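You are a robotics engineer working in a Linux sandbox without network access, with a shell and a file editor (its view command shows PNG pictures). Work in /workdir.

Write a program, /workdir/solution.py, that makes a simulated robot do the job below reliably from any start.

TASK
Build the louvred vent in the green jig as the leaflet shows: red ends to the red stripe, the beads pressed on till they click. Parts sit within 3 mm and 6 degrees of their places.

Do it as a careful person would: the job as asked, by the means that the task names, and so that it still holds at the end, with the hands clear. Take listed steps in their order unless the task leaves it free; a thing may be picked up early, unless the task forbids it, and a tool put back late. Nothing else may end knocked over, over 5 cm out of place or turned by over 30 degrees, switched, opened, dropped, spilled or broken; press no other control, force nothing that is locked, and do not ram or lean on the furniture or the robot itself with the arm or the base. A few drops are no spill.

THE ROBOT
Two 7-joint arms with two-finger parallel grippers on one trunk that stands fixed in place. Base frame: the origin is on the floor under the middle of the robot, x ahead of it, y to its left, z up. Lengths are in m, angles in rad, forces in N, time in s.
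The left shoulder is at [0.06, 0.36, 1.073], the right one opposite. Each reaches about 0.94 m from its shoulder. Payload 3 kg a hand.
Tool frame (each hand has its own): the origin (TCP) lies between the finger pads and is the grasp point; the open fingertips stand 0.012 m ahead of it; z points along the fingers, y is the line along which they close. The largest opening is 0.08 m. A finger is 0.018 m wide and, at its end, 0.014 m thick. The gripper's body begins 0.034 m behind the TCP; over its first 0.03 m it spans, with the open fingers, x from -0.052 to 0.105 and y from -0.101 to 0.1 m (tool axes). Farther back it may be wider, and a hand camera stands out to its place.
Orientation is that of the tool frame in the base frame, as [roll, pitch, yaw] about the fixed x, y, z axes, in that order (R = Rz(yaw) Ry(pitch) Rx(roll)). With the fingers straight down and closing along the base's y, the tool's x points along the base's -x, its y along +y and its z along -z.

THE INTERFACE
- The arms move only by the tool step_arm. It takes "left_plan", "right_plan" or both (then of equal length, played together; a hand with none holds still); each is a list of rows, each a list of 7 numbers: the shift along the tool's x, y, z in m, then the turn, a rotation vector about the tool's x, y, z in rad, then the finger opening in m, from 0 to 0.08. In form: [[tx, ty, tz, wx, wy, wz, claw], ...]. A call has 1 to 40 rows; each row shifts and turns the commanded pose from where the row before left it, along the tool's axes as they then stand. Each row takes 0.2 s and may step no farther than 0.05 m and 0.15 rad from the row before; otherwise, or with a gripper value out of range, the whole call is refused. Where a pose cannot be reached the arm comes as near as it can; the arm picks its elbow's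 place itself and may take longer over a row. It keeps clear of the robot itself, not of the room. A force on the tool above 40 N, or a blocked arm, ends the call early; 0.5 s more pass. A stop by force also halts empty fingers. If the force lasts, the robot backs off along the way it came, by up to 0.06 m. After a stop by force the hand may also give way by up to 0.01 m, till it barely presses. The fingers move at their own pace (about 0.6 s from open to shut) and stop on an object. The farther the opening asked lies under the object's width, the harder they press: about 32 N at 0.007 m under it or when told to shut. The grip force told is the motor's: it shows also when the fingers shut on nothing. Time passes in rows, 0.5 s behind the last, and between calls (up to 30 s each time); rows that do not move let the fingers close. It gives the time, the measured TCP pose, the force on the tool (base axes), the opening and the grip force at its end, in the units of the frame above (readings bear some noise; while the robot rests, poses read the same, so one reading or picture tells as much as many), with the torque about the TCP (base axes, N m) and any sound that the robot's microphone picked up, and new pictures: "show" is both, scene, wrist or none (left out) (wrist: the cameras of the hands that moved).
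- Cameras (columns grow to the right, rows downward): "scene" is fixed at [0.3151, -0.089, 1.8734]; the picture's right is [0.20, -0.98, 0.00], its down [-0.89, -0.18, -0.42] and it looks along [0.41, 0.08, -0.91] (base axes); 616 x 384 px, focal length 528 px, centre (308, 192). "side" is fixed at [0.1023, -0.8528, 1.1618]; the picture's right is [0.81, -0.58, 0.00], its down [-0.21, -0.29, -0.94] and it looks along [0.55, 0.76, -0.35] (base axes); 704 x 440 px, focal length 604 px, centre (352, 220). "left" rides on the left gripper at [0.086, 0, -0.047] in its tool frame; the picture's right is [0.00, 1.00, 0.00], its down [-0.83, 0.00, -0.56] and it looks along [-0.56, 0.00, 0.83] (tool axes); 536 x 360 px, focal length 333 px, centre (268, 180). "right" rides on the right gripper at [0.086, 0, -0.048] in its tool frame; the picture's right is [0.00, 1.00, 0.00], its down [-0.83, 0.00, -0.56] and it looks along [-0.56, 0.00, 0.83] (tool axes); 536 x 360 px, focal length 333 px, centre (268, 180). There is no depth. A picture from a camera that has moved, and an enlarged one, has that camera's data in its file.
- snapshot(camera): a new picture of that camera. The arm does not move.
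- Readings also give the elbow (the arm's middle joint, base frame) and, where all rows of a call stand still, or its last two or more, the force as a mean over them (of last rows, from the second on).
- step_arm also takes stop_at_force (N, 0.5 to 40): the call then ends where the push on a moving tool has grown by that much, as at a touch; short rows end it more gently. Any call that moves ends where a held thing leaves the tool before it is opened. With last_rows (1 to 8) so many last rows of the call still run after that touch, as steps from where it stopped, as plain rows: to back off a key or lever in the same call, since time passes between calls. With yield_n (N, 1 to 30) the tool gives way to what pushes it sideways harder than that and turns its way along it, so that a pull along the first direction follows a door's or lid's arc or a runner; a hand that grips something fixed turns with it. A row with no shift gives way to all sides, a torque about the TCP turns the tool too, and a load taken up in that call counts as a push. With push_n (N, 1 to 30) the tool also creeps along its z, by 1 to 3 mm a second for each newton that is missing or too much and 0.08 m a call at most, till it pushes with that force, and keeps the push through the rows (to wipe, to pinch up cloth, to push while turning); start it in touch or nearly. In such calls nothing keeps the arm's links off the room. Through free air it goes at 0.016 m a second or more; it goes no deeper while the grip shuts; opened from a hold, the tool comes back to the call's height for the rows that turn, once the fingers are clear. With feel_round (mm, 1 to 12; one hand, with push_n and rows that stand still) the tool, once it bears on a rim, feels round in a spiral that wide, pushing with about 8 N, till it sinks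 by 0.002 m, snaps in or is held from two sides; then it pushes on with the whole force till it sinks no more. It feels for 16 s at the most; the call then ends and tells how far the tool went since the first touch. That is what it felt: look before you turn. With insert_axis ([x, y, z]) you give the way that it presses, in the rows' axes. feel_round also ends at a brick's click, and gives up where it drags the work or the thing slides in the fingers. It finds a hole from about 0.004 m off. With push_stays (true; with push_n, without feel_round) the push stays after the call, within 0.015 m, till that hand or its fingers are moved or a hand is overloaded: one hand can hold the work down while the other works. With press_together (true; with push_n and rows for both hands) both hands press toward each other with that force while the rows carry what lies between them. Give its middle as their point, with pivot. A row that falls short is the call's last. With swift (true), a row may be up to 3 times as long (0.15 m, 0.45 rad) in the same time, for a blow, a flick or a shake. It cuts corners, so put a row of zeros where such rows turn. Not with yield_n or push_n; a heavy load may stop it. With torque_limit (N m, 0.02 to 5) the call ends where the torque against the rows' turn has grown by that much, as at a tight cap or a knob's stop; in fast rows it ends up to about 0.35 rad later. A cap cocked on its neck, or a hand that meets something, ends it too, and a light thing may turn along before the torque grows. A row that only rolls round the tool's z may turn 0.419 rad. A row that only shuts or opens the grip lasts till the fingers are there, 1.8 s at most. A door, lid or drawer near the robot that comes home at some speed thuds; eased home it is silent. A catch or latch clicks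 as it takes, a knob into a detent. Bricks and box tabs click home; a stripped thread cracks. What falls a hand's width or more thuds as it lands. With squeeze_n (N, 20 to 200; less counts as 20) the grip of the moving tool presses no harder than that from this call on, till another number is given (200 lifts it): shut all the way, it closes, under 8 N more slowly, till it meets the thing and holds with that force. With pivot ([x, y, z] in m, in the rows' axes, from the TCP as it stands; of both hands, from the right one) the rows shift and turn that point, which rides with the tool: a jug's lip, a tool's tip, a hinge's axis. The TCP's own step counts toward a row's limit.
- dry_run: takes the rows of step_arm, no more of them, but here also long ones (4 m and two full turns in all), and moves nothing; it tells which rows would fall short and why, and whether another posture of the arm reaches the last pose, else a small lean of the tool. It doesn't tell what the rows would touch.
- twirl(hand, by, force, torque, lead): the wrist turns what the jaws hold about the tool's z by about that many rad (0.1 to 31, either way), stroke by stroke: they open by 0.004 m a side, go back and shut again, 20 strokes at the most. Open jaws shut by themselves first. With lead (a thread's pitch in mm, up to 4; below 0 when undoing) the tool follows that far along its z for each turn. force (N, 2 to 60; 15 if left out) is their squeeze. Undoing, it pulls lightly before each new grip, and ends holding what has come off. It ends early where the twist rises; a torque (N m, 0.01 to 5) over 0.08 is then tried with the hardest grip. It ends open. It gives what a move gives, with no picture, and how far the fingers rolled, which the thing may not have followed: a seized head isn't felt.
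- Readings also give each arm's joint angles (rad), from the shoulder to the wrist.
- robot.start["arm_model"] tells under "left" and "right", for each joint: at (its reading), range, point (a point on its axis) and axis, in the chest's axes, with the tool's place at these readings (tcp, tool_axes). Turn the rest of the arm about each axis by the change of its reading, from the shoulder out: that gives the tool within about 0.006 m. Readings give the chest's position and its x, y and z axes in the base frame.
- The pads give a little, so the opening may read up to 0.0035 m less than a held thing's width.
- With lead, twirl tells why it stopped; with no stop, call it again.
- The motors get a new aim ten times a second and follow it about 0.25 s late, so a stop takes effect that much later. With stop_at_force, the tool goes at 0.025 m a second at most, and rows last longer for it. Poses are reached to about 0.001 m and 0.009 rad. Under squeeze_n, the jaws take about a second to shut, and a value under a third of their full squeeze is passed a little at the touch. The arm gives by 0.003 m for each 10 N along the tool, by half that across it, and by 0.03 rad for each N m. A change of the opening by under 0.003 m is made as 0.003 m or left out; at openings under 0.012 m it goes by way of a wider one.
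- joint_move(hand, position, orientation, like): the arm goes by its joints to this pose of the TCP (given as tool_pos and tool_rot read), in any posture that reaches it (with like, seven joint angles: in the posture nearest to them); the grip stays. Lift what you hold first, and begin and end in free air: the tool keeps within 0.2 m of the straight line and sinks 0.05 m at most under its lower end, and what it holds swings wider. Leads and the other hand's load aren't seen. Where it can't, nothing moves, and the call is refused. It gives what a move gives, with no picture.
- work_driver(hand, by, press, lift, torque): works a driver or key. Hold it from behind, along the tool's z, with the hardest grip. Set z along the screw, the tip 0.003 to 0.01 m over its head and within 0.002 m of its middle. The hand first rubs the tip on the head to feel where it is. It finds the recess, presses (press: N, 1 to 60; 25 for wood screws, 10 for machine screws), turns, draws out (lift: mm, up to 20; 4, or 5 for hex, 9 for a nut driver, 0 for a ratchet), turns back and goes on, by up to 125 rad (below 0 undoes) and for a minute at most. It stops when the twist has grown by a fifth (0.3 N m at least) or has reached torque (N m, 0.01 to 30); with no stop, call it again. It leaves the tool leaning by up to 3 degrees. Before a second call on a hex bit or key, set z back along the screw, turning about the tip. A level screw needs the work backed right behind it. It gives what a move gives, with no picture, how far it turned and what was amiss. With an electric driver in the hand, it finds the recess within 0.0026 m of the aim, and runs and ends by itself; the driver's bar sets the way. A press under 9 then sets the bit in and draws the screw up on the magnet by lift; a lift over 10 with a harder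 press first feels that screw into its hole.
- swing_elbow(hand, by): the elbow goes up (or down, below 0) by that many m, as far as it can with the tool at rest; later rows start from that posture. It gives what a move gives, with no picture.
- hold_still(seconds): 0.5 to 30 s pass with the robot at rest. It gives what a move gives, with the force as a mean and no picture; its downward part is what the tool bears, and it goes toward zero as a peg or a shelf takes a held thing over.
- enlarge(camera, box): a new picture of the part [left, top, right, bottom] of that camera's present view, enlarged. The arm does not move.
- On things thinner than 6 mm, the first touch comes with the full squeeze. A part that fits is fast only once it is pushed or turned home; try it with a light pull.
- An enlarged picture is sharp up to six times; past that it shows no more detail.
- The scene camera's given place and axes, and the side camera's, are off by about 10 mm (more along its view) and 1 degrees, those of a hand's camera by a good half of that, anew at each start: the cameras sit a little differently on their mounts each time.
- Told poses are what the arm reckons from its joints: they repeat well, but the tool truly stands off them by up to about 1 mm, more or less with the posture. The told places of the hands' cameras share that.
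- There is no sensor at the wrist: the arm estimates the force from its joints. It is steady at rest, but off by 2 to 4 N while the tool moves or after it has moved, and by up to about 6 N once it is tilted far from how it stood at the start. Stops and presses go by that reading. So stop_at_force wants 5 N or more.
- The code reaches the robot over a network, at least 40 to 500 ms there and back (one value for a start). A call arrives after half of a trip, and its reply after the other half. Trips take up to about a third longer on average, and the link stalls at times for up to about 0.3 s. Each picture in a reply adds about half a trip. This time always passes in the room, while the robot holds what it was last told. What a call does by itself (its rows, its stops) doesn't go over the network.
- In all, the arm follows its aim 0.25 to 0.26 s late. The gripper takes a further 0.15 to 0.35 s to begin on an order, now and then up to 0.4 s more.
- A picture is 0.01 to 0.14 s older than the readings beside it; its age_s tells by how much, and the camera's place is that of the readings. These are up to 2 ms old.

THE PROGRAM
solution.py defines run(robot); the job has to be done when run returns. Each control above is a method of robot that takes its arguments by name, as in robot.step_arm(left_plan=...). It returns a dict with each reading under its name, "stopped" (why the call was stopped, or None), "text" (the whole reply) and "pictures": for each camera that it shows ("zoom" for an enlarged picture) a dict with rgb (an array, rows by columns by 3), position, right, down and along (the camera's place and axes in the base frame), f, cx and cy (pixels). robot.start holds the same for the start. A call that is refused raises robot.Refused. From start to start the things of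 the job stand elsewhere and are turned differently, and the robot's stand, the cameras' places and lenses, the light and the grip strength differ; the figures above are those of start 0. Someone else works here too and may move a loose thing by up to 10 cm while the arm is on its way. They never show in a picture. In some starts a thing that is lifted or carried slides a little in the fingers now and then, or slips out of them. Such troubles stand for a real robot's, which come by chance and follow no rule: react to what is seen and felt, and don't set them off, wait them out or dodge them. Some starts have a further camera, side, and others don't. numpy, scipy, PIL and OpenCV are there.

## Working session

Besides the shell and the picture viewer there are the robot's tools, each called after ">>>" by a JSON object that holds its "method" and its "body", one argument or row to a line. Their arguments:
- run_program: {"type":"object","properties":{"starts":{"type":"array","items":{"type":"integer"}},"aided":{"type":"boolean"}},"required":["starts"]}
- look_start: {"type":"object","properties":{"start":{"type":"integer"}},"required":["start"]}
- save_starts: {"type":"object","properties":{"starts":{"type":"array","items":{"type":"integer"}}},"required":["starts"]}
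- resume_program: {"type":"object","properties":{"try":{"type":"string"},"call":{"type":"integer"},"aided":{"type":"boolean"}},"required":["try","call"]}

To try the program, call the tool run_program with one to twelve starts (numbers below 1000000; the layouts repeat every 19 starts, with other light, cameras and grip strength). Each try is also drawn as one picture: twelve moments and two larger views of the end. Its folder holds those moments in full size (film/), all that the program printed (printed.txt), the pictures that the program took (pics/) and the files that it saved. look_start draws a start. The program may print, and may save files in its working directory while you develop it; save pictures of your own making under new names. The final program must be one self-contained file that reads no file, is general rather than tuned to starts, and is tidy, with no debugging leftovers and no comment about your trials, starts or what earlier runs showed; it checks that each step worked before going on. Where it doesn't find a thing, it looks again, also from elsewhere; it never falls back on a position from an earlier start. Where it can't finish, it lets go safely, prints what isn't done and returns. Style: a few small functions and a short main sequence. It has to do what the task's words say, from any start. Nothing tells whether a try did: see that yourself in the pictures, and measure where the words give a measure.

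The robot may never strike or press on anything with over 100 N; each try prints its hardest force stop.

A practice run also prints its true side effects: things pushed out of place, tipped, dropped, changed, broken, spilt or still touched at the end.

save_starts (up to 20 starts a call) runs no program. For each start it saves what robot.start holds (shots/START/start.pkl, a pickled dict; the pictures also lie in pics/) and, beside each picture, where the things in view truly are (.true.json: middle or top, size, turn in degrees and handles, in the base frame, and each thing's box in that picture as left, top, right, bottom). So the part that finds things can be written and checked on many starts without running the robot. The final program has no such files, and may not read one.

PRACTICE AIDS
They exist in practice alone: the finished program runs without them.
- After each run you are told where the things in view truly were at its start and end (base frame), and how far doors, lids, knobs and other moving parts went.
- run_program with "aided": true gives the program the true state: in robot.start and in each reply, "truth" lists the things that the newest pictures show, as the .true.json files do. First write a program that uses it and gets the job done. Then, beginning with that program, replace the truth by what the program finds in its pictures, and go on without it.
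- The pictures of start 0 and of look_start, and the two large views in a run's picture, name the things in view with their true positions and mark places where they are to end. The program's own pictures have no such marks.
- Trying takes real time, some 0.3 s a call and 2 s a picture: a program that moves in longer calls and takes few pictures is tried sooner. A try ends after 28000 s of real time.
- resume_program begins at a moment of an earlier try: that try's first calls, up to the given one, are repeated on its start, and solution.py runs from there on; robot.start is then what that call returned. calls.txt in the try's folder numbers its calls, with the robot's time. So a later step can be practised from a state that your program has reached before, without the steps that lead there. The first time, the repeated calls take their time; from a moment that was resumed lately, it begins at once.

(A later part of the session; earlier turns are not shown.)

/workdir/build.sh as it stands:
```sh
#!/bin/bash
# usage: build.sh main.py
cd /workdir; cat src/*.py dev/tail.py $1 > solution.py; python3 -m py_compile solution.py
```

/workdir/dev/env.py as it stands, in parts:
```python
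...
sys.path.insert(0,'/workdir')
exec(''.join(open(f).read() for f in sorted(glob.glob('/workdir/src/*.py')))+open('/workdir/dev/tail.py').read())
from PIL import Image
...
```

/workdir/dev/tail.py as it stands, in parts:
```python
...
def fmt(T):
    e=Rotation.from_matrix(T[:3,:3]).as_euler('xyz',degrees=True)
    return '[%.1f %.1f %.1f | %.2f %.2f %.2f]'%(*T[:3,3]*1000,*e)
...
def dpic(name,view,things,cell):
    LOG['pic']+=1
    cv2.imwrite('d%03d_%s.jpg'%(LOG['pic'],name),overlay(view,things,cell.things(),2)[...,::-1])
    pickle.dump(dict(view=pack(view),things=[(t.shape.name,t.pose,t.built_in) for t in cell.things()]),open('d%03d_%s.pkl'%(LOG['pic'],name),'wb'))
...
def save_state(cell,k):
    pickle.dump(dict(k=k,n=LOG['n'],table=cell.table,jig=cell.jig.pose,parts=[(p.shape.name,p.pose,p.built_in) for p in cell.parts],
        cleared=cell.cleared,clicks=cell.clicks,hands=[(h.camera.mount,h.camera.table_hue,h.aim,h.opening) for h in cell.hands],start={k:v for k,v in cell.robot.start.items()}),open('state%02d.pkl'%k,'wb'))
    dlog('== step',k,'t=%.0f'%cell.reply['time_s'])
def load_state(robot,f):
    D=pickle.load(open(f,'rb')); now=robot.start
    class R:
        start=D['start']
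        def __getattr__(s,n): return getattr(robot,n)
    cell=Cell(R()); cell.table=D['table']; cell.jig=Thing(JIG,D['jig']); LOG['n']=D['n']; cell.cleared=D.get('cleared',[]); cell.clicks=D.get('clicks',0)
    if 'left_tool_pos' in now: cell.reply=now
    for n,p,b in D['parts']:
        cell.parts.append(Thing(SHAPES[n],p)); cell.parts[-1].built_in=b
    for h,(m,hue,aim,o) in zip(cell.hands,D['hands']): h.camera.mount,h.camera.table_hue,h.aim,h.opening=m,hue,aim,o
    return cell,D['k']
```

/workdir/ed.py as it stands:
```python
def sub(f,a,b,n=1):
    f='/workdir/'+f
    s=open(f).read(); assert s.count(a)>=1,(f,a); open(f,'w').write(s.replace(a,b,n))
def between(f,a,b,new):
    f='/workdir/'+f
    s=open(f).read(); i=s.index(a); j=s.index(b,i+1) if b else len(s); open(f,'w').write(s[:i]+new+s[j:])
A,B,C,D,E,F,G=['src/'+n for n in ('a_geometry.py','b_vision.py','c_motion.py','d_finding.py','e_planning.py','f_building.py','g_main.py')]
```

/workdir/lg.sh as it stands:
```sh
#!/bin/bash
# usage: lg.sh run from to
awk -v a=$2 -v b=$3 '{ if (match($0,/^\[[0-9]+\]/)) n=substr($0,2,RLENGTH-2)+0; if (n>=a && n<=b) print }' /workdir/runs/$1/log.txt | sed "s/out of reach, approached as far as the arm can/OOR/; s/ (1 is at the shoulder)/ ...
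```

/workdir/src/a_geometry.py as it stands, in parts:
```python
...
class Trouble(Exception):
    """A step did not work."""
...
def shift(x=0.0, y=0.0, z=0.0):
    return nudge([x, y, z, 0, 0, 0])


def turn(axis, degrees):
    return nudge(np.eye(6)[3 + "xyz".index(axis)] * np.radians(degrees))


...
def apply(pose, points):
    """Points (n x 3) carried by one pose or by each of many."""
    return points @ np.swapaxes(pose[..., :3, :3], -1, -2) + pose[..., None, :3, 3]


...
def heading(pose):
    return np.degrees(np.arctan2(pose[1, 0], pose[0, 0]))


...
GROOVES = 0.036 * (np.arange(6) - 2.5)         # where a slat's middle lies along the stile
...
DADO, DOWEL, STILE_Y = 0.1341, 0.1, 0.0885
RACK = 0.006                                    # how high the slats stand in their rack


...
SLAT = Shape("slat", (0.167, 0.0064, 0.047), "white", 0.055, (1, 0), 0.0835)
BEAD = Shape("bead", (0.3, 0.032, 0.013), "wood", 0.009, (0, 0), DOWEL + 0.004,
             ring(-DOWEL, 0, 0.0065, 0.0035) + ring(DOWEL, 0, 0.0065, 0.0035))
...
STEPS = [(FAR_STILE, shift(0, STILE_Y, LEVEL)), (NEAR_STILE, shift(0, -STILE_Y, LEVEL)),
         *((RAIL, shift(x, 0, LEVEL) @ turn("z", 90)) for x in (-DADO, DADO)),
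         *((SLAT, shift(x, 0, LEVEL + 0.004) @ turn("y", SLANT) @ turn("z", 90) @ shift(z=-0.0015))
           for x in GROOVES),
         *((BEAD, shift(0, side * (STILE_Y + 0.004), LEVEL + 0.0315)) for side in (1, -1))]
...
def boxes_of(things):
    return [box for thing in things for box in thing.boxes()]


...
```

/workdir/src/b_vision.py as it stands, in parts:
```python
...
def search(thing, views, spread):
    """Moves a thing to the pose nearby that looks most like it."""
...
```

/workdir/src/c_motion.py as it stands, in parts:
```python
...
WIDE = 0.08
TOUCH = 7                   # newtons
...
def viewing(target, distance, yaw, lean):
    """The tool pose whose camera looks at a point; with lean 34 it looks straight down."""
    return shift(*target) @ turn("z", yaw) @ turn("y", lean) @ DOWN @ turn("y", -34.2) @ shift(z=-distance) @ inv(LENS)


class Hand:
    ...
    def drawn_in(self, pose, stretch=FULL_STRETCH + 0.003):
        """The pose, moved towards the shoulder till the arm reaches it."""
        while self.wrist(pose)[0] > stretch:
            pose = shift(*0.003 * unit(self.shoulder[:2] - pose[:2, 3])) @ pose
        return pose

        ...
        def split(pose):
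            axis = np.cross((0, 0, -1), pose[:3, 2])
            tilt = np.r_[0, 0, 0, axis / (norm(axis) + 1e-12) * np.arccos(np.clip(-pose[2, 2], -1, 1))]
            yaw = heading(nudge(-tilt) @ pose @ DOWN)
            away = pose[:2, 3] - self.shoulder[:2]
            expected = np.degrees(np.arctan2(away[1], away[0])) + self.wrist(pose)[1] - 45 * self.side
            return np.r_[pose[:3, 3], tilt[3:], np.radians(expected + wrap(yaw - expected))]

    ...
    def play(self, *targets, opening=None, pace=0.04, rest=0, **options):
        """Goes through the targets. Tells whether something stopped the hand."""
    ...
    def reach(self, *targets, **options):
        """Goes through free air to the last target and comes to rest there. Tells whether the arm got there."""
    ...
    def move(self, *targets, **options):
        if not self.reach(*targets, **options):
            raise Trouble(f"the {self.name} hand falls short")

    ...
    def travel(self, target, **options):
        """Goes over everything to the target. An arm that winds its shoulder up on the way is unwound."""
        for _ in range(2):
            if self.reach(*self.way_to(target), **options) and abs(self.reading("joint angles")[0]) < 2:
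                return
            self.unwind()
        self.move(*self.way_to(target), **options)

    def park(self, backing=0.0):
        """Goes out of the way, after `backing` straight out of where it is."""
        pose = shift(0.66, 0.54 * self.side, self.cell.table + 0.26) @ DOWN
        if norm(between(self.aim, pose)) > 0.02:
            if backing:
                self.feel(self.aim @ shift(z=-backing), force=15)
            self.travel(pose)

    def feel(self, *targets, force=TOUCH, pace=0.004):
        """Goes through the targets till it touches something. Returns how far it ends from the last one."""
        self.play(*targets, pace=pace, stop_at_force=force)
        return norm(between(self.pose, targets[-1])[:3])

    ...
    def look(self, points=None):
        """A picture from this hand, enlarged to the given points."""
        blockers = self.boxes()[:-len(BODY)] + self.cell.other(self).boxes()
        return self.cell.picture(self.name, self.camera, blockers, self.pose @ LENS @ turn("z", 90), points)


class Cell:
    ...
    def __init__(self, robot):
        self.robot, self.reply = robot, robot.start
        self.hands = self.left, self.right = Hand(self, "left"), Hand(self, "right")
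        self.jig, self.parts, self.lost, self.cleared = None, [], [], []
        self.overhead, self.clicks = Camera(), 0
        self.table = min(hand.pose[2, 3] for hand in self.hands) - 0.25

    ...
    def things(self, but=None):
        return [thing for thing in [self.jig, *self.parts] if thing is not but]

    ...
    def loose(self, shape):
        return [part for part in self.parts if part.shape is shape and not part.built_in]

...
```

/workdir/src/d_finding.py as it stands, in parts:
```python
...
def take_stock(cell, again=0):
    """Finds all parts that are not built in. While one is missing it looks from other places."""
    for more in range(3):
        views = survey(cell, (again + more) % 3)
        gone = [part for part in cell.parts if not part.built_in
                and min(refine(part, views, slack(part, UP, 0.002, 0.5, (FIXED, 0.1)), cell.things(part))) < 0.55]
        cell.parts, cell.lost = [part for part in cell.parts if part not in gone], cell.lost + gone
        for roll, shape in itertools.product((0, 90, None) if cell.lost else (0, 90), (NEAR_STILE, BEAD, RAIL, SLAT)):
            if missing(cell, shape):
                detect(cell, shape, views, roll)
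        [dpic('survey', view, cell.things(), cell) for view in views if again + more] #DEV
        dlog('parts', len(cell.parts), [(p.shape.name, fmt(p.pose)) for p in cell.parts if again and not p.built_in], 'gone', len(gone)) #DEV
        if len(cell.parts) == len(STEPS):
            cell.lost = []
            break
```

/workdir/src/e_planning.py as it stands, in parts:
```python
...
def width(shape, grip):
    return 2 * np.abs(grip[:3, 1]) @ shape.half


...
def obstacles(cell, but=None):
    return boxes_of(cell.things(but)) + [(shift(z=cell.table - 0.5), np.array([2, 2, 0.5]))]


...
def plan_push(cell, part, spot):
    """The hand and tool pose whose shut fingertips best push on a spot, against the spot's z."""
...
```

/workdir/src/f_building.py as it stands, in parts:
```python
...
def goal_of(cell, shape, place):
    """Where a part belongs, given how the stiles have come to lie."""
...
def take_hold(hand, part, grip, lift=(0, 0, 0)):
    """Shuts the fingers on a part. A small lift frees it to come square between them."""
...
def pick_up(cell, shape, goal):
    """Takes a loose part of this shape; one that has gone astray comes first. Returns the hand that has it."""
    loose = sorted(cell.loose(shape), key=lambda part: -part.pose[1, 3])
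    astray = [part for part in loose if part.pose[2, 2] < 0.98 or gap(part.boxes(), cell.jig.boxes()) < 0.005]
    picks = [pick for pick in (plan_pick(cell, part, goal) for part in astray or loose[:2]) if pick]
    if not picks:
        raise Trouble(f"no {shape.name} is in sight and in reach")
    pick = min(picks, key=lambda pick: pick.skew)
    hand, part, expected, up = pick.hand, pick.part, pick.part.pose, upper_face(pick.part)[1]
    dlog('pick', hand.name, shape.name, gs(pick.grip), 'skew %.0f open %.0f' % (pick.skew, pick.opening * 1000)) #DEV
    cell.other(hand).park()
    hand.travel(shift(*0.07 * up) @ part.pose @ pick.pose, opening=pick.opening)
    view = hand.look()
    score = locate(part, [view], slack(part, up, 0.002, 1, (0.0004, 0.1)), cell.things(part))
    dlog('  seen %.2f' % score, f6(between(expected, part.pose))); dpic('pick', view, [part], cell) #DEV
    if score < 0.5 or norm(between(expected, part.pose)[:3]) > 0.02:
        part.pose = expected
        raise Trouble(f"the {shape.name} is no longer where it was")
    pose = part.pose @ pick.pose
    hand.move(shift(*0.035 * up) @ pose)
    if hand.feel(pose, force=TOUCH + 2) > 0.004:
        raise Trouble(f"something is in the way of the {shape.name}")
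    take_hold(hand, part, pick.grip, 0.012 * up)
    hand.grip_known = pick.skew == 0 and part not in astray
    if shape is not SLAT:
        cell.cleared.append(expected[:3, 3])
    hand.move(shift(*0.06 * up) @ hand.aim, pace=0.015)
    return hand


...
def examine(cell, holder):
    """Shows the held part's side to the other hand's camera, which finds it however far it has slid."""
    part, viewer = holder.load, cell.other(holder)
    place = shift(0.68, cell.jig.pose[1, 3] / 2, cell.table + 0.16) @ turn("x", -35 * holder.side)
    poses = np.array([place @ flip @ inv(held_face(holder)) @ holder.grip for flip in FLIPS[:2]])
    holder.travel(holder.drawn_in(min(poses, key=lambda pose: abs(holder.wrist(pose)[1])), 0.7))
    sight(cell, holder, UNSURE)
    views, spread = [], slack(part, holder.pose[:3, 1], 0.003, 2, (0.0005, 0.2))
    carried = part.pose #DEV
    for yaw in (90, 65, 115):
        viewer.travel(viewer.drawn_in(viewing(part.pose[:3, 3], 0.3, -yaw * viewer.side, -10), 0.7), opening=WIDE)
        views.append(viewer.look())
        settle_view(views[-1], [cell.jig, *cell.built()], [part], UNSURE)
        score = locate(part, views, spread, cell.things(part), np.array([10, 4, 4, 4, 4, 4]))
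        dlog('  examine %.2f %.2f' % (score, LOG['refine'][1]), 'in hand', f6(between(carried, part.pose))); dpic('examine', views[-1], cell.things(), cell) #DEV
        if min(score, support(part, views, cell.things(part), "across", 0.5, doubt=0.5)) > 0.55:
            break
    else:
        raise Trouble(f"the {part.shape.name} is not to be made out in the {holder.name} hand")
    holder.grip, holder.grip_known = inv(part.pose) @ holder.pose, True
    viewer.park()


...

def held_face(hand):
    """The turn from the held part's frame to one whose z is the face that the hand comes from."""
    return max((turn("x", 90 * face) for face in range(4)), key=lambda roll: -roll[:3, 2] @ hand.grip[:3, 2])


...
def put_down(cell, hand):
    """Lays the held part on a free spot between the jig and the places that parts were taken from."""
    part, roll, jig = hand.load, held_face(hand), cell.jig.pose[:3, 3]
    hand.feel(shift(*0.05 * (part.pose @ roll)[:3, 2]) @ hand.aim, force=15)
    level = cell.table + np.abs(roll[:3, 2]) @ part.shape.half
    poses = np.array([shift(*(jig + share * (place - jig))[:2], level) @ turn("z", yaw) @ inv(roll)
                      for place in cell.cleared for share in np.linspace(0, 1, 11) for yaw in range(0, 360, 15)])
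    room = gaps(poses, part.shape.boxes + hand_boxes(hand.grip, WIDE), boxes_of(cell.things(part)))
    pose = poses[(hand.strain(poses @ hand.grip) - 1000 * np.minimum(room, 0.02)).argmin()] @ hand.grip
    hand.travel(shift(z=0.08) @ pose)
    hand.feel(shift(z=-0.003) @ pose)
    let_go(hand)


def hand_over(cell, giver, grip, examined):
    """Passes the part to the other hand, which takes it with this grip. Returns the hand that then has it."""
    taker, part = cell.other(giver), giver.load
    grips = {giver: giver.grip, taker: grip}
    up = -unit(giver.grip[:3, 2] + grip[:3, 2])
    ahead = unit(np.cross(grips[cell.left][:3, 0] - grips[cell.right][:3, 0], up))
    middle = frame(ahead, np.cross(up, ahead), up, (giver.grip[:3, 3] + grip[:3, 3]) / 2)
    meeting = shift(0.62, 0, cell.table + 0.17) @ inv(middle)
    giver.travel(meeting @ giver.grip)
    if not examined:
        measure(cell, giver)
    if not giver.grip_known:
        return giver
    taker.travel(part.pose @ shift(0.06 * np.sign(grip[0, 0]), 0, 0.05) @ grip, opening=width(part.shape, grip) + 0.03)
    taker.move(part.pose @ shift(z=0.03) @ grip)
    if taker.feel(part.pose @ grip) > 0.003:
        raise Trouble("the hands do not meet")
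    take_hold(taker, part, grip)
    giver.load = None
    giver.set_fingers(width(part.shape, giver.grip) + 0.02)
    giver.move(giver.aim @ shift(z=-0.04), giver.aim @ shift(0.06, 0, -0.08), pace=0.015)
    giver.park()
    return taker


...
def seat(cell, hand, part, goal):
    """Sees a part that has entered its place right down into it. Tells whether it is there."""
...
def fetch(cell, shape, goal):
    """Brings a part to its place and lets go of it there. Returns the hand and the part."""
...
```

```bash
cd /workdir && python3 - <<'E'
from ed import *
sub(A,'''RACK = 0.006                                    # how high the slats stand in their rack
''','''RACK = 0.006                                    # how high the slats stand in their rack,
RUNNERS, RUNNER = (-0.04, 0.04), np.array([0.007, 0.11, 0.012])     # and the place and half size of its rows of teeth
''')
sub(C,"self.jig, self.parts, self.lost, self.cleared = None, [], [], []","self.jig, self.parts, self.lost, self.cleared, self.rack = None, [], [], [], []")
sub(E,"return boxes_of(cell.things(but)) + [(shift","return boxes_of(cell.things(but)) + cell.rack + [(shift")
sub(F,"boxes_of(cell.things(part)))\n    pose = poses","boxes_of(cell.things(part)) + cell.rack)\n    pose = poses")
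sub(D,'''        if len(cell.parts) == len(STEPS):
            cell.lost = []
            break''','''        if len(cell.parts) == len(STEPS):
            cell.lost = []
            break
    slats = np.array([slat.pose for slat in cell.loose(SLAT)])
    if len(slats) == len(GROOVES) and not cell.rack:
        rack = shift(*np.median(slats[:, :2, 3], axis=0), cell.table + RUNNER[2]) @ turn("z", heading(slats[0]))
        cell.rack = [(rack @ shift(x), RUNNER) for x in RUNNERS]''')
sub(F,'''    pose = part.pose @ pick.pose
    hand.move(shift(*0.035 * up) @ pose)
    if hand.feel(pose, force=TOUCH + 2) > 0.004:
        raise Trouble(f"something is in the way of the {shape.name}")
''','''    doubt = 0.003 * (part in astray)
    for height, short in ((0.035, 0.004), (-doubt, 0.004 + doubt)):
        hand.move(hand.aim)
        if hand.feel(shift(*height * up) @ part.pose @ pick.pose, force=TOUCH + 2) > short:
            raise Trouble(f"something is in the way of the {shape.name}")
''')
sub('dev/tail.py',"cleared=cell.cleared,clicks","rack=cell.rack,cleared=cell.cleared,clicks")
sub('dev/tail.py',"cell.clicks=D.get('clicks',0)","cell.clicks=D.get('clicks',0); cell.rack=D.get('rack',[])")
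E
grep -n "doubt = " -A8 src/f_building.py; cat dev/m_x.py
```

```text
46:    doubt = 0.003 * (part in astray)
47-    for height, short in ((0.035, 0.004), (-doubt, 0.004 + doubt)):
48-        hand.move(hand.aim)
49-        if hand.feel(shift(*height * up) @ part.pose @ pick.pose, force=TOUCH + 2) > short:
50-            raise Trouble(f"something is in the way of the {shape.name}")
51-    take_hold(hand, part, pick.grip, 0.012 * up)
52-    hand.grip_known = pick.skew == 0 and part not in astray
53-    if shape is not SLAT:
54-        cell.cleared.append(expected[:3, 3])
def run(robot):
    cell,k=load_state(robot,'/workdir/runs/027_start38/state10.pkl')
    for h in cell.hands: h.aim=h.pose
    goal=goal_of(cell,*STEPS[k]); part=cell.loose(BEAD)[0]; part.pose=goal
    hand,pose=plan_push(cell,part,goal@shift(0,0,0.0065)); print(hand.name,fmt(pose))
    def rep(n):
        r=cell.reply; print(n,'%.1f'%((hand.pose-pose)[2,3]*1000),r[hand.name+'_contact_force'],str(r['stopped'])[:100],r.get('heard'))
    for n in 'bbbaaaabbb':
        hand.travel(shift(z=0.0186)@pose,opening=0)
        if n=='a': hand.feel(shift(z=-0.0008*33)@pose,force=33,pace=0.002)
        else:
            hand.feel(shift(z=-0.005)@pose,force=7,pace=0.002)
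            hand.play(rest=25,push_n=28)
        rep(n)
        hand.move(shift(z=0.02)@pose,pace=0.02)
```

```bash
cd /workdir && ls runs | tail -8; for d in runs/028* runs/029* runs/030*; do echo == $d; cat $d/printed.txt | cut -c1-200; head -3 $d/calls.txt; done
```

```text
027_start53
027_start56
027_start59
028_start38
029_start38
030_start38
031_start38
031_start46
== runs/028_start38
{'name': 'face bead', 'centre': [0.802, 0.049, 0.788], 'size': [0.3, 0.032, 0.013], 'yaw': -90.0, 'tilt': 180, 'foot_top_z': [0.782, 0.795]}
{'name': 'face bead', 'centre': [0.788, -0.459, 0.728], 'size': [0.3, 0.032, 0.013], 'yaw': 36.0, 'tilt': 0, 'foot_top_z': [0.722, 0.735]}
1 3.0 s step_arm
2 7.0 s step_arm
3 7.4 s snapshot
== runs/029_start38
left [799.7 51.5 806.2 | 180.00 10.00 150.00]
0 2.6 1.4 [-3.0, -0.3, 3.3] 0.0 None None [ 0.43  1.08 -0.06  1.1   0.1   0.79 -0.19]
1 2.7 0.4 [-1.9, -0.1, 4.9] 0.0 None None [ 0.43  1.08 -0.06  1.1   0.1   0.78 -0.19]
2 2.6 -0.6 [-3.4, 0.1, 6.5] 0.0 None None [ 0.43  1.08 -0.06  1.1   0.1   0.79 -0.19]
3 2.6 -1.6 [-1.7, -1.4, 7.3] 0.0 None None [ 0.43  1.08 -0.06  1.1   0.11  0.78 -0.19]
4 2.6 -2.6 [-4.9, 0.7, 9.4] 0.0 None None [ 0.43  1.08 -0.06  1.1   0.1   0.79 -0.19]
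5 2.6 -3.6 [-3.3, -0.8, 10.4] 0.0 None None [ 0.43  1.08 -0.06  1.1   0.11  0.78 -0.19]
6 2.6 -4.6 [-3.6, -0.7, 11.8] 0.0 None None [ 0.43  1.08 -0.06  1.1   0.11  0.78 -0.19]
7 2.6 -5.6 [-4.3, -0.5, 13.3] 0.0 None None [ 0.43  1.08 -0.06  1.1   0.11  0.78 -0.19]
8 2.6 -6.6 [-5.0, -0.2, 14.8] 0.0 None None [ 0.43  1.08 -0.06  1.1   0.11  0.78 -0.19]
9 2.6 -7.6 [-5.7, 0.2, 16.3] 0.0 None None [ 0.43  1.08 -0.06  1.1   0.11  0.78 -0.19]
10 2.6 -8.6 [-6.5, 0.5, 17.9] 0.0 None None [ 0.43  1.08 -0.06  1.1   0.11  0.78 -0.19]
11 2.6 -9.6 [-7.0, 0.6, 19.4] 0.0 None None [ 0.43  1.08 -0.06  1.1   0.11  0.78 -0.19]
12 2.6 -10.6 [-7.9, 1.2, 20.9] 0.0 None None [ 0.43  1.09 -0.06  1.09  0.11  0.78 -0.19]
13 2.6 -11.6 [-8.8, 1.5, 22.6] 0.0 None None [ 0.43  1.09 -0.06  1.09  0.11  0.78 -0.19]
1 3.0 s step_arm
2 7.0 s step_arm
3 7.4 s snapshot
== runs/030_start38
left [799.7 51.5 806.2 | 180.00 10.00 150.00]
b 4.2 [19.1, -2.6, 21.2] None None
b 2.7 [-2.4, 0.6, 11.0] None None
b 2.5 [-5.8, 0.7, 10.2] None None
a 2.6 [-3.2, -0.5, 5.2] stopped in row 21 (left hand): the force on the tool changed by as much as was asked; the commanded  None
Traceback (most recent call last):
  File "solution.py", line 1505, in run
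    hand.move(shift(z=0.02)@pose,pace=0.02)
    ~~~~~~~~~^^^^^^^^^^^^^^^^^^^^^^^^^^^^^^
  File "solution.py", line 616, in move
    if not self.reach(*targets, **options):
           ~~~~~~~~~~^^^^^^^^^^^^^^^^^^^^^
  File "solution.py", line 606, in reach
    raise Trouble(f"the {self.name} hand was {self.cell.reply['stopped']}")
<run_path>.Trouble: the left hand was stopped in row 1 (left hand): the force on the tool passed its limit at 76 N (the readings are from after the stop); the commanded pose is now the measured one
1 3.0 s step_arm
2 7.0 s step_arm
3 7.4 s snapshot
```

```bash
cd /workdir && cat > dev/m_x.py <<'E'
def run(robot):
    import re
    cell,k=load_state(robot,'/workdir/runs/027_start38/state10.pkl')
    for h in cell.hands: h.aim=h.pose
    goal=goal_of(cell,*STEPS[k]); part=cell.loose(BEAD)[0]; part.pose=goal
    hand,pose0=plan_push(cell,part,goal@shift(0,0,0.0065)); print(hand.name,fmt(pose0))
    def rep():
        m=re.search(r'limit at (\d+) N',str(cell.reply['stopped'])); return m.group(1) if m else '.'
    for name,pose,op in (('same',pose0,0),('y+30',shift(y=0.03)@pose0,0),('open6',pose0,0.008),('x-3',shift(x=-0.003)@pose0,0)):
        o=''
        for n in range(10):
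            hand.play(shift(z=0.0186)@pose,opening=op,rest=2)
            hand.feel(shift(z=-0.0008*22)@pose,force=22,pace=0.002); o+=' '+rep()
            hand.play(shift(z=0.02)@pose,pace=0.02); o+=rep()
        print(name,o)
E
./build.sh dev/m_x.py
```

```text
(no output)
```

>>> {"method": "resume_program", "body": {
  "try": "027_start38",
  "call": 705
}}

```text
start 38: the program ran to its end; ended at 1925 s after 120 calls; force stops 1, the hardest at 59 N; side effects: none; picture: runs/032_start38/film.png
truly, at the start (base frame, m): near stile middle [0.811, -0.19, 0.751], turned -170.0 degrees; far stile middle [0.755, -0.275, 0.751], turned 1.0 degrees; end rail middle [0.906, 0.091, 0.747], turned 36.0 degrees; end rail middle [0.81, 0.398, 0.747], turned -30.0 degrees; louvre slat middle [0.655, 0.455, 0.751], turned -90.0 degrees; louvre slat middle [0.655, 0.419, 0.751], turned -90.0 degrees; louvre slat middle [0.655, 0.383, 0.751], turned -90.0 degrees; louvre slat middle [0.655, 0.347, 0.751], turned -90.0 degrees; louvre slat middle [0.655, 0.311, 0.751], turned -90.0 degrees; louvre slat middle [0.655, 0.275, 0.751], turned -90.0 degrees; face bead middle [0.72, -0.322, 0.728], turned 0.0 degrees; face bead middle [0.788, -0.459, 0.728], turned 36.0 degrees
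truly, at the end (base frame, m): near stile middle [0.622, 0.051, 0.761], turned -90.0 degrees; far stile middle [0.798, 0.049, 0.761], turned -90.0 degrees; end rail middle [0.71, -0.084, 0.757], turned 90.0 degrees; end rail middle [0.709, 0.184, 0.757], turned -90.0 degrees; louvre slat middle [0.71, 0.141, 0.76], turned -90.0 degrees; louvre slat middle [0.711, 0.105, 0.76], turned -90.0 degrees; louvre slat middle [0.71, 0.069, 0.76], turned -90.0 degrees; louvre slat middle [0.711, 0.033, 0.76], turned -90.0 degrees; louvre slat middle [0.71, -0.003, 0.76], turned -90.0 degrees; louvre slat middle [0.709, -0.039, 0.76], turned -90.0 degrees; face bead middle [0.802, 0.049, 0.788], turned -90.0 degrees; face bead middle [0.788, -0.459, 0.728], turned 36.0 degrees; vent leaflet middle [1.133, 0.012, 0.855], turned -94.0 degrees
left [799.7 51.5 806.2 | 180.00 10.00 150.00]
same  59. .. .. .. .. .. .. .. .. ..
y+30  .. .. .. .. .. .. .. .. .. ..
open6  .. .. .. .. .. .. .. .. .. ..
x-3  .. .. .. .. .. .. .. .. .. ..
```

```bash
cd /workdir && python3 - <<'E'
from ed import *
sub('dev/m_x.py',"(('same',pose0,0),('y+30',shift(y=0.03)@pose0,0),('open6',pose0,0.008),('x-3',shift(x=-0.003)@pose0,0))","(('y+20',shift(y=0.02)@pose0,0),('same',pose0,0),('y-20',shift(y=-0.02)@pose0,0),('same',pose0,0))")
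sub('dev/m_x.py',"range(10)","range(20)")
sub('dev/m_x.py',"hand.feel(shift(z=-0.0008*22)@pose,force=22,pace=0.002)","F=(22,28,34)[n%3]; hand.feel(shift(z=-0.0008*F)@pose,force=F,pace=0.002)")
E
./build.sh dev/m_x.py
```

```text
(no output)
```

>>> {"method": "resume_program", "body": {
  "try": "027_start38",
  "call": 705
}}

```text
start 38: the program ran to its end; ended at 2274 s after 240 calls; force stops 2, the hardest at 167 N; side effects: none; picture: runs/033_start38/film.png
truly, at the start (base frame, m): near stile middle [0.811, -0.19, 0.751], turned -170.0 degrees; far stile middle [0.755, -0.275, 0.751], turned 1.0 degrees; end rail middle [0.906, 0.091, 0.747], turned 36.0 degrees; end rail middle [0.81, 0.398, 0.747], turned -30.0 degrees; louvre slat middle [0.655, 0.455, 0.751], turned -90.0 degrees; louvre slat middle [0.655, 0.419, 0.751], turned -90.0 degrees; louvre slat middle [0.655, 0.383, 0.751], turned -90.0 degrees; louvre slat middle [0.655, 0.347, 0.751], turned -90.0 degrees; louvre slat middle [0.655, 0.311, 0.751], turned -90.0 degrees; louvre slat middle [0.655, 0.275, 0.751], turned -90.0 degrees; face bead middle [0.72, -0.322, 0.728], turned 0.0 degrees; face bead middle [0.788, -0.459, 0.728], turned 36.0 degrees
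truly, at the end (base frame, m): near stile middle [0.622, 0.057, 0.766], turned -90.0 degrees; far stile middle [0.798, 0.057, 0.766], turned -90.0 degrees; end rail middle [0.71, -0.077, 0.765], turned 90.0 degrees; end rail middle [0.71, 0.191, 0.757], turned -90.0 degrees; louvre slat middle [0.71, 0.148, 0.767], turned -90.0 degrees; louvre slat middle [0.71, 0.112, 0.766], turned -90.0 degrees; louvre slat middle [0.709, 0.076, 0.765], turned -90.0 degrees; louvre slat middle [0.71, 0.04, 0.764], turned -90.0 degrees; louvre slat middle [0.71, 0.004, 0.763], turned -90.0 degrees; louvre slat middle [0.709, -0.032, 0.762], turned -90.0 degrees; face bead middle [0.744, 0.064, 0.793], turned -94.0 degrees; face bead middle [0.788, -0.459, 0.728], turned 36.0 degrees; vent leaflet middle [1.133, 0.012, 0.855], turned -94.0 degrees
left [799.7 51.5 806.2 | 180.00 10.00 150.00]
y+20  167. .. .. .. .. .. .. .. .. .. .. .. .. .. .. .. .. .. .. ..
same  .. .. .. .. .. .. .. .. .. .. .. .. .. .. .. .. .. .. .. ..
y-20  .. .. .. .. .. .. .. .. .. .. .. .. .. .. 42. .. .. .. .. ..
same  .. .. .. .. .. .. .. .. .. .. .. .. .. .. .. .. .. .. .. ..
```

```bash
cd /workdir && python3 - <<'E'
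from ed import *
between(F,"    doubt = 0.003 * (part in astray)","    take_hold(hand, part, pick.grip, 0.012",'''    above, doubt = shift(*0.035 * up) @ part.pose @ pick.pose, 0.003 * (part in astray)
    if (hand.feel(above, force=TOUCH + 2) > 0.004 or not hand.reach(above)
            or hand.feel(shift(*-(0.035 + doubt) * up) @ above, force=TOUCH + 2) > 0.004 + doubt):
        raise Trouble(f"something is in the way of the {shape.name}")
''')
E
cat > dev/m_x.py <<'E'
def run(robot):
    import re
    cell,k=load_state(robot,'/workdir/runs/031_start38/state10.pkl')
    for b in cell.loose(BEAD): b.pose=b.pose@turn('x',180)
    goal=goal_of(cell,*STEPS[k])
    hand,part=fetch(cell,BEAD,goal)
    print(seat(cell,hand,part,goal))
    cell.parts=[p for p in cell.parts if p is not part]+[part]
    for b in cell.loose(BEAD)[:-1]: b.pose=b.pose@turn('x',180)
    save_state(cell,20)
E
./build.sh dev/m_x.py; grep "== step 10" runs/031_start38/log.txt
```

```text
[377] == step 10 t=846
```

>>> {"method": "resume_program", "body": {
  "try": "031_start38",
  "call": 377
}}

```text
start 38: the program crashed; ended at 901 s after 22 calls; force stops 0; side effects: wj bead1 is still touched; picture: runs/034_start38/film.png
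truly, at the start (base frame, m): near stile middle [0.811, -0.19, 0.751], turned -170.0 degrees; far stile middle [0.755, -0.275, 0.751], turned 1.0 degrees; end rail middle [0.906, 0.091, 0.747], turned 36.0 degrees; end rail middle [0.81, 0.398, 0.747], turned -30.0 degrees; louvre slat middle [0.655, 0.455, 0.751], turned -90.0 degrees; louvre slat middle [0.655, 0.419, 0.751], turned -90.0 degrees; louvre slat middle [0.655, 0.383, 0.751], turned -90.0 degrees; louvre slat middle [0.655, 0.347, 0.751], turned -90.0 degrees; louvre slat middle [0.655, 0.311, 0.751], turned -90.0 degrees; louvre slat middle [0.655, 0.275, 0.751], turned -90.0 degrees; face bead middle [0.72, -0.322, 0.728], turned 0.0 degrees; face bead middle [0.788, -0.459, 0.728], turned 36.0 degrees
truly, at the end (base frame, m): near stile middle [0.622, 0.051, 0.761], turned -90.0 degrees; far stile middle [0.798, 0.051, 0.761], turned -90.0 degrees; end rail middle [0.709, -0.084, 0.757], turned 90.0 degrees; end rail middle [0.71, 0.184, 0.757], turned -90.0 degrees; louvre slat middle [0.709, 0.141, 0.76], turned -90.0 degrees; louvre slat middle [0.709, 0.105, 0.76], turned -90.0 degrees; louvre slat middle [0.71, 0.069, 0.76], turned -90.0 degrees; louvre slat middle [0.711, 0.033, 0.76], turned -90.0 degrees; louvre slat middle [0.71, -0.003, 0.76], turned -90.0 degrees; louvre slat middle [0.709, -0.039, 0.76], turned -90.0 degrees; face bead middle [0.64, -0.015, 0.883], turned 76.0 degrees; face bead middle [0.788, -0.459, 0.728], turned 36.0 degrees
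Traceback (most recent call last):
  File "solution.py", line 1514, in run
    hand,part=fetch(cell,BEAD,goal)
              ~~~~~^^^^^^^^^^^^^^^^
  File "solution.py", line 1362, in fetch
    hand, failures = hand_over(cell, hand, chain[1], doubtful), 0
                     ~~~~~~~~~^^^^^^^^^^^^^^^^^^^^^^^^^^^^^^^^
  File "solution.py", line 1222, in hand_over
    if taker.feel(part.pose @ grip) > 0.003:
       ~~~~~~~~~~^^^^^^^^^^^^^^^^^^
  File "solution.py", line 665, in feel
    self.play(*targets, pace=pace, stop_at_force=force)
    ~~~~~~~~~^^^^^^^^^^^^^^^^^^^^^^^^^^^^^^^^^^^^^^^^^^
  File "solution.py", line 593, in play
    reply = self.cell.call("step_arm", **{f"{self.name}_plan": rows[first:first + 40]}, **options)
  File "solution.py", line 706, in call
    raise Trouble(f"the {name} slipped out of the {hand.name} hand")
<run_path>.Trouble: the bead slipped out of the right hand
```

```bash
cd /workdir && cat runs/034_start38/log.txt | cut -c1-260; ls runs/034_start38 runs/034_start38/film
```

```text
[377] pick right bead -50/-10/-/-9 skew 0 open 60
[379]   seen 0.95 [0.00 0.24 0.47 | -0.00 0.01 0.00]
[392]   examine 0.93 0.89 in hand [2.12 1.68 -0.85 | 0.15 0.30 -0.06]
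[393]   chain ['-52/-10/-/-8', '62/0/+/0', '-88/-10/-/9']
runs/034_start38:
calls.txt
d001_pick.jpg
d001_pick.pkl
d002_examine.jpg
d002_examine.pkl
film
film.png
log.txt
pics
printed.txt
solution.py

runs/034_start38/film:
00_0s.png
01_27s.png
02_73s.png
03_103s.png
04_166s.png
05_214s.png
06_302s.png
07_375s.png
08_525s.png
09_653s.png
10_856s.png
11_901s.png
```

View /workdir/runs/034_start38/film.png

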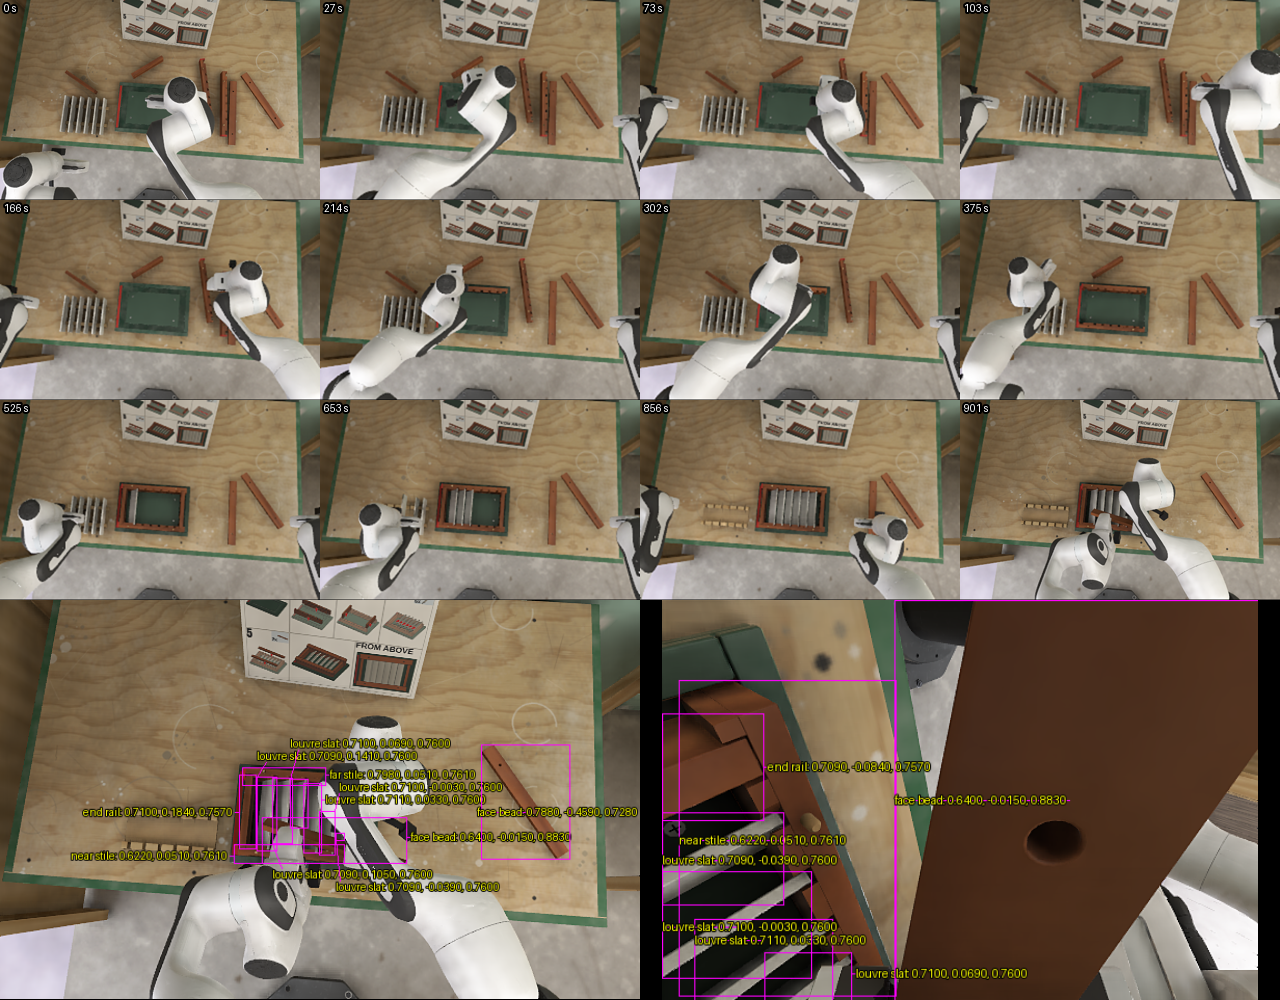

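```bash
cd /workdir && python3 - <<'E'
from ed import *
sub(F,'''def held_face(hand):
    """The turn from the held part's frame to one whose z is the face that the hand comes from."""
    return max((turn("x", 90 * face) for face in range(4)), key=lambda roll: -roll[:3, 2] @ hand.grip[:3, 2])
''','''def face_of(grip):
    """The turn from a part's frame to one whose z is the face that the grip comes from."""
    return max((turn("x", 90 * face) for face in range(4)), key=lambda roll: -roll[:3, 2] @ grip[:3, 2])
''')
sub(F,"held_face(holder)","face_of(holder.grip)")
sub(F,"held_face(hand)","face_of(hand.grip)",5)
sub(F,'''    taker.travel(part.pose @ shift(0.06 * np.sign(grip[0, 0]), 0, 0.05) @ grip, opening=width(part.shape, grip) + 0.03)
    taker.move(part.pose @ shift(z=0.03) @ grip)
''','''    outward, aside = face_of(grip)[:3, 2], np.array([0.06 * np.sign(grip[0, 0]), 0, 0])
    taker.travel(part.pose @ shift(*0.05 * outward + aside) @ grip, opening=width(part.shape, grip) + 0.03)
    taker.move(part.pose @ shift(*0.03 * outward) @ grip)
''')
E
grep -n "held_face\|face_of" src/*.py; ./build.sh dev/m_x.py
```

```text
src/f_building.py:87:    poses = np.array([place @ flip @ inv(face_of(holder.grip)) @ holder.grip for flip in FLIPS[:2]])
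src/f_building.py:116:def face_of(grip):
src/f_building.py:125:    hand.move(shift(*0.04 * (part.pose @ face_of(hand.grip))[:3, 2]) @ hand.aim, pace=0.01)
src/f_building.py:130:    part, roll, jig = hand.load, face_of(hand.grip), cell.jig.pose[:3, 3]
src/f_building.py:155:    outward, aside = face_of(grip)[:3, 2], np.array([0.06 * np.sign(grip[0, 0]), 0, 0])
```

>>> {"method": "resume_program", "body": {
  "try": "031_start38",
  "call": 377
}}

```text
start 38: the program ran to its end; ended at 985 s after 55 calls; force stops 0; side effects: none; picture: runs/035_start38/film.png
truly, at the start (base frame, m): near stile middle [0.811, -0.19, 0.751], turned -170.0 degrees; far stile middle [0.755, -0.275, 0.751], turned 1.0 degrees; end rail middle [0.906, 0.091, 0.747], turned 36.0 degrees; end rail middle [0.81, 0.398, 0.747], turned -30.0 degrees; louvre slat middle [0.655, 0.455, 0.751], turned -90.0 degrees; louvre slat middle [0.655, 0.419, 0.751], turned -90.0 degrees; louvre slat middle [0.655, 0.383, 0.751], turned -90.0 degrees; louvre slat middle [0.655, 0.347, 0.751], turned -90.0 degrees; louvre slat middle [0.655, 0.311, 0.751], turned -90.0 degrees; louvre slat middle [0.655, 0.275, 0.751], turned -90.0 degrees; face bead middle [0.72, -0.322, 0.728], turned 0.0 degrees; face bead middle [0.788, -0.459, 0.728], turned 36.0 degrees
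truly, at the end (base frame, m): near stile middle [0.622, 0.051, 0.761], turned -90.0 degrees; far stile middle [0.798, 0.051, 0.761], turned -90.0 degrees; end rail middle [0.709, -0.084, 0.757], turned 90.0 degrees; end rail middle [0.71, 0.184, 0.757], turned -90.0 degrees; louvre slat middle [0.709, 0.141, 0.76], turned -90.0 degrees; louvre slat middle [0.709, 0.105, 0.76], turned -90.0 degrees; louvre slat middle [0.71, 0.069, 0.76], turned -90.0 degrees; louvre slat middle [0.711, 0.033, 0.76], turned -90.0 degrees; louvre slat middle [0.71, -0.003, 0.76], turned -90.0 degrees; louvre slat middle [0.709, -0.039, 0.76], turned -90.0 degrees; face bead middle [0.802, 0.051, 0.788], turned 90.0 degrees; face bead middle [0.788, -0.459, 0.728], turned 36.0 degrees
True
```

```bash
cd /workdir && tail -12 runs/035_start38/log.txt | cut -c1-200; tail -1 runs/035_start38/calls.txt; ./lg.sh 031_start38 377 430
cat > dev/m_x.py <<'E'
def run(robot):
    import re
    cell,k=load_state(robot,'/workdir/runs/031_start38/state10.pkl')
    for h in cell.hands: h.aim=h.pose
    goal=goal_of(cell,*STEPS[k]); part=min(cell.loose(BEAD),key=lambda b:-b.pose[1,3]); part.pose=goal
    hand=cell.right; cell.left.park()
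    for x,yaw,lean,d in ((0.1,60,34,0.15),(0.15,90,-25,0.16),(0.15,60,-30,0.16)):
        p=apply(goal,np.array([[x,0,0]]))[0]
        T=hand.drawn_in(viewing(p,d,yaw,lean),0.71); hand.travel(T,opening=WIDE)
        v=hand.look(p+0.012*np.array([[1,1,1],[-1,-1,-1]])); dpic('z',v,[],cell)
    hand.park()
E
./build.sh dev/m_x.py
```

```text
[401]   chain ['62/0/+/0', '-88/-10/-/9']
[403]   measure 0.80 1.00 err [0.25 0.38 1.10 | 0.02 0.17 0.16] in hand [-0.00 -0.41 0.27 | -0.01 -0.07 -0.23]
[407]   examine 0.74 0.94 in hand [1.12 -1.11 -1.56 | 0.10 -0.04 0.08]
[408]   chain ['61/0/+/2', '-88/-10/-/9']
[420]   measure 0.83 0.90 err [0.01 0.10 -0.78 | -0.02 -0.08 0.06] in hand [-1.07 0.11 0.61 | -0.00 0.26 -0.02]
[422]   sight err [0.39 0.59 0.11 | 0.05 -0.07 0.00] kept 12/15, 6/9
[424]   lined up [0.19 0.01 -0.12 | -0.03 0.11 -0.04]
[425]   started [0.01 -0.36 0.25 | 0.04 -0.06 -0.03] [-1.2 -0.7  2.6]
[426]   sight err [0.40 0.73 0.01 | 0.03 -0.05 0.01] kept 15/15, 9/9
[426]   in [0.05 -0.31 0.46 | 0.05 -0.08 -0.02] short 0.0 [-1.2 -0.7  2.6]
[432]   inspect 0.86 0.86 [0.36 -0.50 -0.95 | -0.80 0.34 0.21]
[432] == step 20 t=984
432 984.2 s snapshot
[377]   inspect 0.97 0.97 [0.00 -0.47 -0.52 | 0.36 0.01 -0.16]
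[377] == step 10 t=846
[377] pick right bead -88/-10/-/9 skew 0 open 60
[379]   seen 0.95 [0.04 0.07 -0.11 | -0.00 -0.09 0.01]
[388]   measure 0.75 0.80 err [-0.18 0.05 -0.36 | 0.05 0.11 0.15] in hand [-0.16 -0.46 -0.33 | 0.02 -0.02 0.24]
[391]   sight err [-0.15 0.84 -0.21 | 0.13 0.11 0.02] kept 10/14, 7/8
[393]   lined up [-0.70 0.15 0.50 | -0.25 -0.09 0.03]
[394]    ! ['stopped in row 9 (right hand): touch']
[394]   started [-0.23 -1.14 9.63 | -0.48 0.03 -0.07] [ 0.6  2.1 -3.2]
[395]   sight err [-0.06 0.84 -0.09 | 0.10 0.10 0.05] kept 10/15, 5/8
[400]   examine 0.81 0.77 in hand [1.30 -0.33 -0.47 | -0.00 -0.35 0.11]
[403]   measure 0.90 1.00 err [-0.19 0.20 -0.73 | 0.10 0.07 0.14] in hand [0.72 0.75 0.02 | 0.00 0.39 -0.15]
[405]   sight err [0.05 0.65 -0.19 | 0.15 0.06 0.04] kept 16/16, 10/10
[407]   lined up [0.08 0.06 1.05 | -0.09 -0.10 -0.11]
[408]   started [-0.11 -0.43 1.64 | -0.21 -0.16 0.10] [1.5 2.1 3.5]
[409]   sight err [-0.08 0.71 -0.35 | 0.17 0.09 0.04] kept 16/16, 10/10
[409]   in [-0.19 -0.46 1.75 | -0.19 -0.14 0.13] short 0.0 [1.5 2.1 3.5]
[415]   inspect 0.92 0.91 [0.06 -0.27 0.30 | -0.32 0.39 0.13]
[420]    ! ['heard: snap', 'stopped in row 17 (left hand): touch']
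[420]   pushed left from 1.3 to 2.8 [-0.9 -0.3  2.1]
[421] == step 11 t=945
[421] pick right bead -38/0/-/8 skew 0 open 60
[424]   seen 0.94 [-0.37 -0.09 -0.28 | -0.00 0.00 0.04]
```

```bash
cd /workdir && python3 - <<'E'
import glob,re
for f in sorted(glob.glob('runs/02[4-9]*/log.txt')+glob.glob('runs/03*/log.txt')):
    L=open(f).read().split('\n'); k=-1;o=[]
    for i,l in enumerate(L):
        m=re.search(r'== step (\d+)',l)
        if m: k=int(m.group(1))
        if (k>=10 or '035' in f) and '   in [' in l: o.append('in '+l.split('in [')[1].split()[2]+' '+l.split('short 0.0')[1])
        if k>=10 and 'inspect' in l: o.append('I'+re.search(r'\[(\S+ \S+ \S+) \| (\S+)',l[8:]).group(1).split()[2])
    if o: print(f[5:17],' '.join(o))
E
```

```text
026_start40/ in 1.13  [-2.4 -0.5  2.3] I0.34 in 0.66  [-1.7 -4.1  7.5] I0.61
026_start43/ in 0.55  [ 0.  -0.6  6.2] I-0.09 in 0.56  [ 0.6 -0.4  7.6] I0.57
026_start44/ in 0.29  [ 1.  -0.6  4. ] I0.82 in 0.61  [-0.9 -1.2  6. ] I0.78
026_start52/ in 1.09  [ 0.3 -0.3  6.4] I0.91 in 0.31  [-3.4  0.8  8.7] I1.03
026_start54/ in 0.83  [-3.3 -4.8  3. ] I0.78 in 0.94  [-0.7  0.5 -0.3] I0.35
026_start55/ in 0.88  [ 1.3 -0.3 -1.2] I0.98 in 0.58  [ 0.7 -2.2  3.2] I0.82
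027_start38/ in 0.02  [-3.6  0.4  5.2] I-0.04 I-0.30 I-0.41
027_start41/ in 0.99  [0.1 1.2 2.7] I0.50 in 1.79  [-1.7 -2.2  6.7] I0.96
027_start49/ in 0.61  [ 0.5 -4.8  4.8] I0.37 in 0.25  [ 1.7 -0.1  4.8] I0.51
027_start51/ in 1.19  [-2.9  0.9  5.1] I0.50 in 0.81  [-2.8  0.5  4.7] I1.12
027_start53/ in 0.39  [-0.2 -0.7  2.7] I0.28 in 0.57  [-1.7 -0.3  4.6] I0.48
027_start56/ in 1.38  [-0.8 -1.   5.3] I0.86 in 0.80  [ 0.4 -1.   4.7] I0.42
027_start59/ in 0.59  [0.4 0.8 5.9] I0.11 in 3.26  [1.1 0.8 2.3] I0.96
031_start38/ in 1.75  [1.5 2.1 3.5] I0.30 in 0.79  [ 0.  -0.4  1.9] I0.40
031_start46/ in 0.66  [-2.8 -1.3  3.9] I0.70 in 0.77  [-2.5 -1.6  7.8] I0.53
035_start38/ in 0.46  [-1.2 -0.7  2.6]
```

>>> {"method": "resume_program", "body": {
  "try": "035_start38",
  "call": 432
}}

```text
start 38: the program ran to its end; ended at 1000 s after 8 calls; force stops 0; side effects: none; picture: runs/036_start38/film.png
truly, at the start (base frame, m): near stile middle [0.811, -0.19, 0.751], turned -170.0 degrees; far stile middle [0.755, -0.275, 0.751], turned 1.0 degrees; end rail middle [0.906, 0.091, 0.747], turned 36.0 degrees; end rail middle [0.81, 0.398, 0.747], turned -30.0 degrees; louvre slat middle [0.655, 0.455, 0.751], turned -90.0 degrees; louvre slat middle [0.655, 0.419, 0.751], turned -90.0 degrees; louvre slat middle [0.655, 0.383, 0.751], turned -90.0 degrees; louvre slat middle [0.655, 0.347, 0.751], turned -90.0 degrees; louvre slat middle [0.655, 0.311, 0.751], turned -90.0 degrees; louvre slat middle [0.655, 0.275, 0.751], turned -90.0 degrees; face bead middle [0.72, -0.322, 0.728], turned 0.0 degrees; face bead middle [0.788, -0.459, 0.728], turned 36.0 degrees
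truly, at the end (base frame, m): near stile middle [0.622, 0.051, 0.761], turned -90.0 degrees; far stile middle [0.798, 0.051, 0.761], turned -90.0 degrees; end rail middle [0.709, -0.084, 0.757], turned 90.0 degrees; end rail middle [0.71, 0.184, 0.757], turned -90.0 degrees; louvre slat middle [0.709, 0.141, 0.76], turned -90.0 degrees; louvre slat middle [0.709, 0.105, 0.76], turned -90.0 degrees; louvre slat middle [0.71, 0.069, 0.76], turned -90.0 degrees; louvre slat middle [0.711, 0.033, 0.76], turned -90.0 degrees; louvre slat middle [0.71, -0.003, 0.76], turned -90.0 degrees; louvre slat middle [0.709, -0.039, 0.76], turned -90.0 degrees; face bead middle [0.802, 0.051, 0.788], turned 90.0 degrees; face bead middle [0.788, -0.459, 0.728], turned 36.0 degrees
```

>>> {"method": "resume_program", "body": {
  "try": "031_start38",
  "call": 415
}}

```text
start 38: the program ran to its end; ended at 944 s after 9 calls; force stops 0; side effects: none; picture: runs/037_start38/film.png
truly, at the start (base frame, m): near stile middle [0.811, -0.19, 0.751], turned -170.0 degrees; far stile middle [0.755, -0.275, 0.751], turned 1.0 degrees; end rail middle [0.906, 0.091, 0.747], turned 36.0 degrees; end rail middle [0.81, 0.398, 0.747], turned -30.0 degrees; louvre slat middle [0.655, 0.455, 0.751], turned -90.0 degrees; louvre slat middle [0.655, 0.419, 0.751], turned -90.0 degrees; louvre slat middle [0.655, 0.383, 0.751], turned -90.0 degrees; louvre slat middle [0.655, 0.347, 0.751], turned -90.0 degrees; louvre slat middle [0.655, 0.311, 0.751], turned -90.0 degrees; louvre slat middle [0.655, 0.275, 0.751], turned -90.0 degrees; face bead middle [0.72, -0.322, 0.728], turned 0.0 degrees; face bead middle [0.788, -0.459, 0.728], turned 36.0 degrees
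truly, at the end (base frame, m): near stile middle [0.622, 0.051, 0.761], turned -90.0 degrees; far stile middle [0.798, 0.051, 0.761], turned -90.0 degrees; end rail middle [0.709, -0.084, 0.757], turned 90.0 degrees; end rail middle [0.71, 0.184, 0.757], turned -90.0 degrees; louvre slat middle [0.709, 0.141, 0.76], turned -90.0 degrees; louvre slat middle [0.709, 0.105, 0.76], turned -90.0 degrees; louvre slat middle [0.71, 0.069, 0.76], turned -90.0 degrees; louvre slat middle [0.711, 0.033, 0.76], turned -90.0 degrees; louvre slat middle [0.71, -0.003, 0.76], turned -90.0 degrees; louvre slat middle [0.709, -0.039, 0.76], turned -90.0 degrees; face bead middle [0.802, 0.05, 0.79], turned 90.0 degrees; face bead middle [0.788, -0.459, 0.728], turned 36.0 degrees
```

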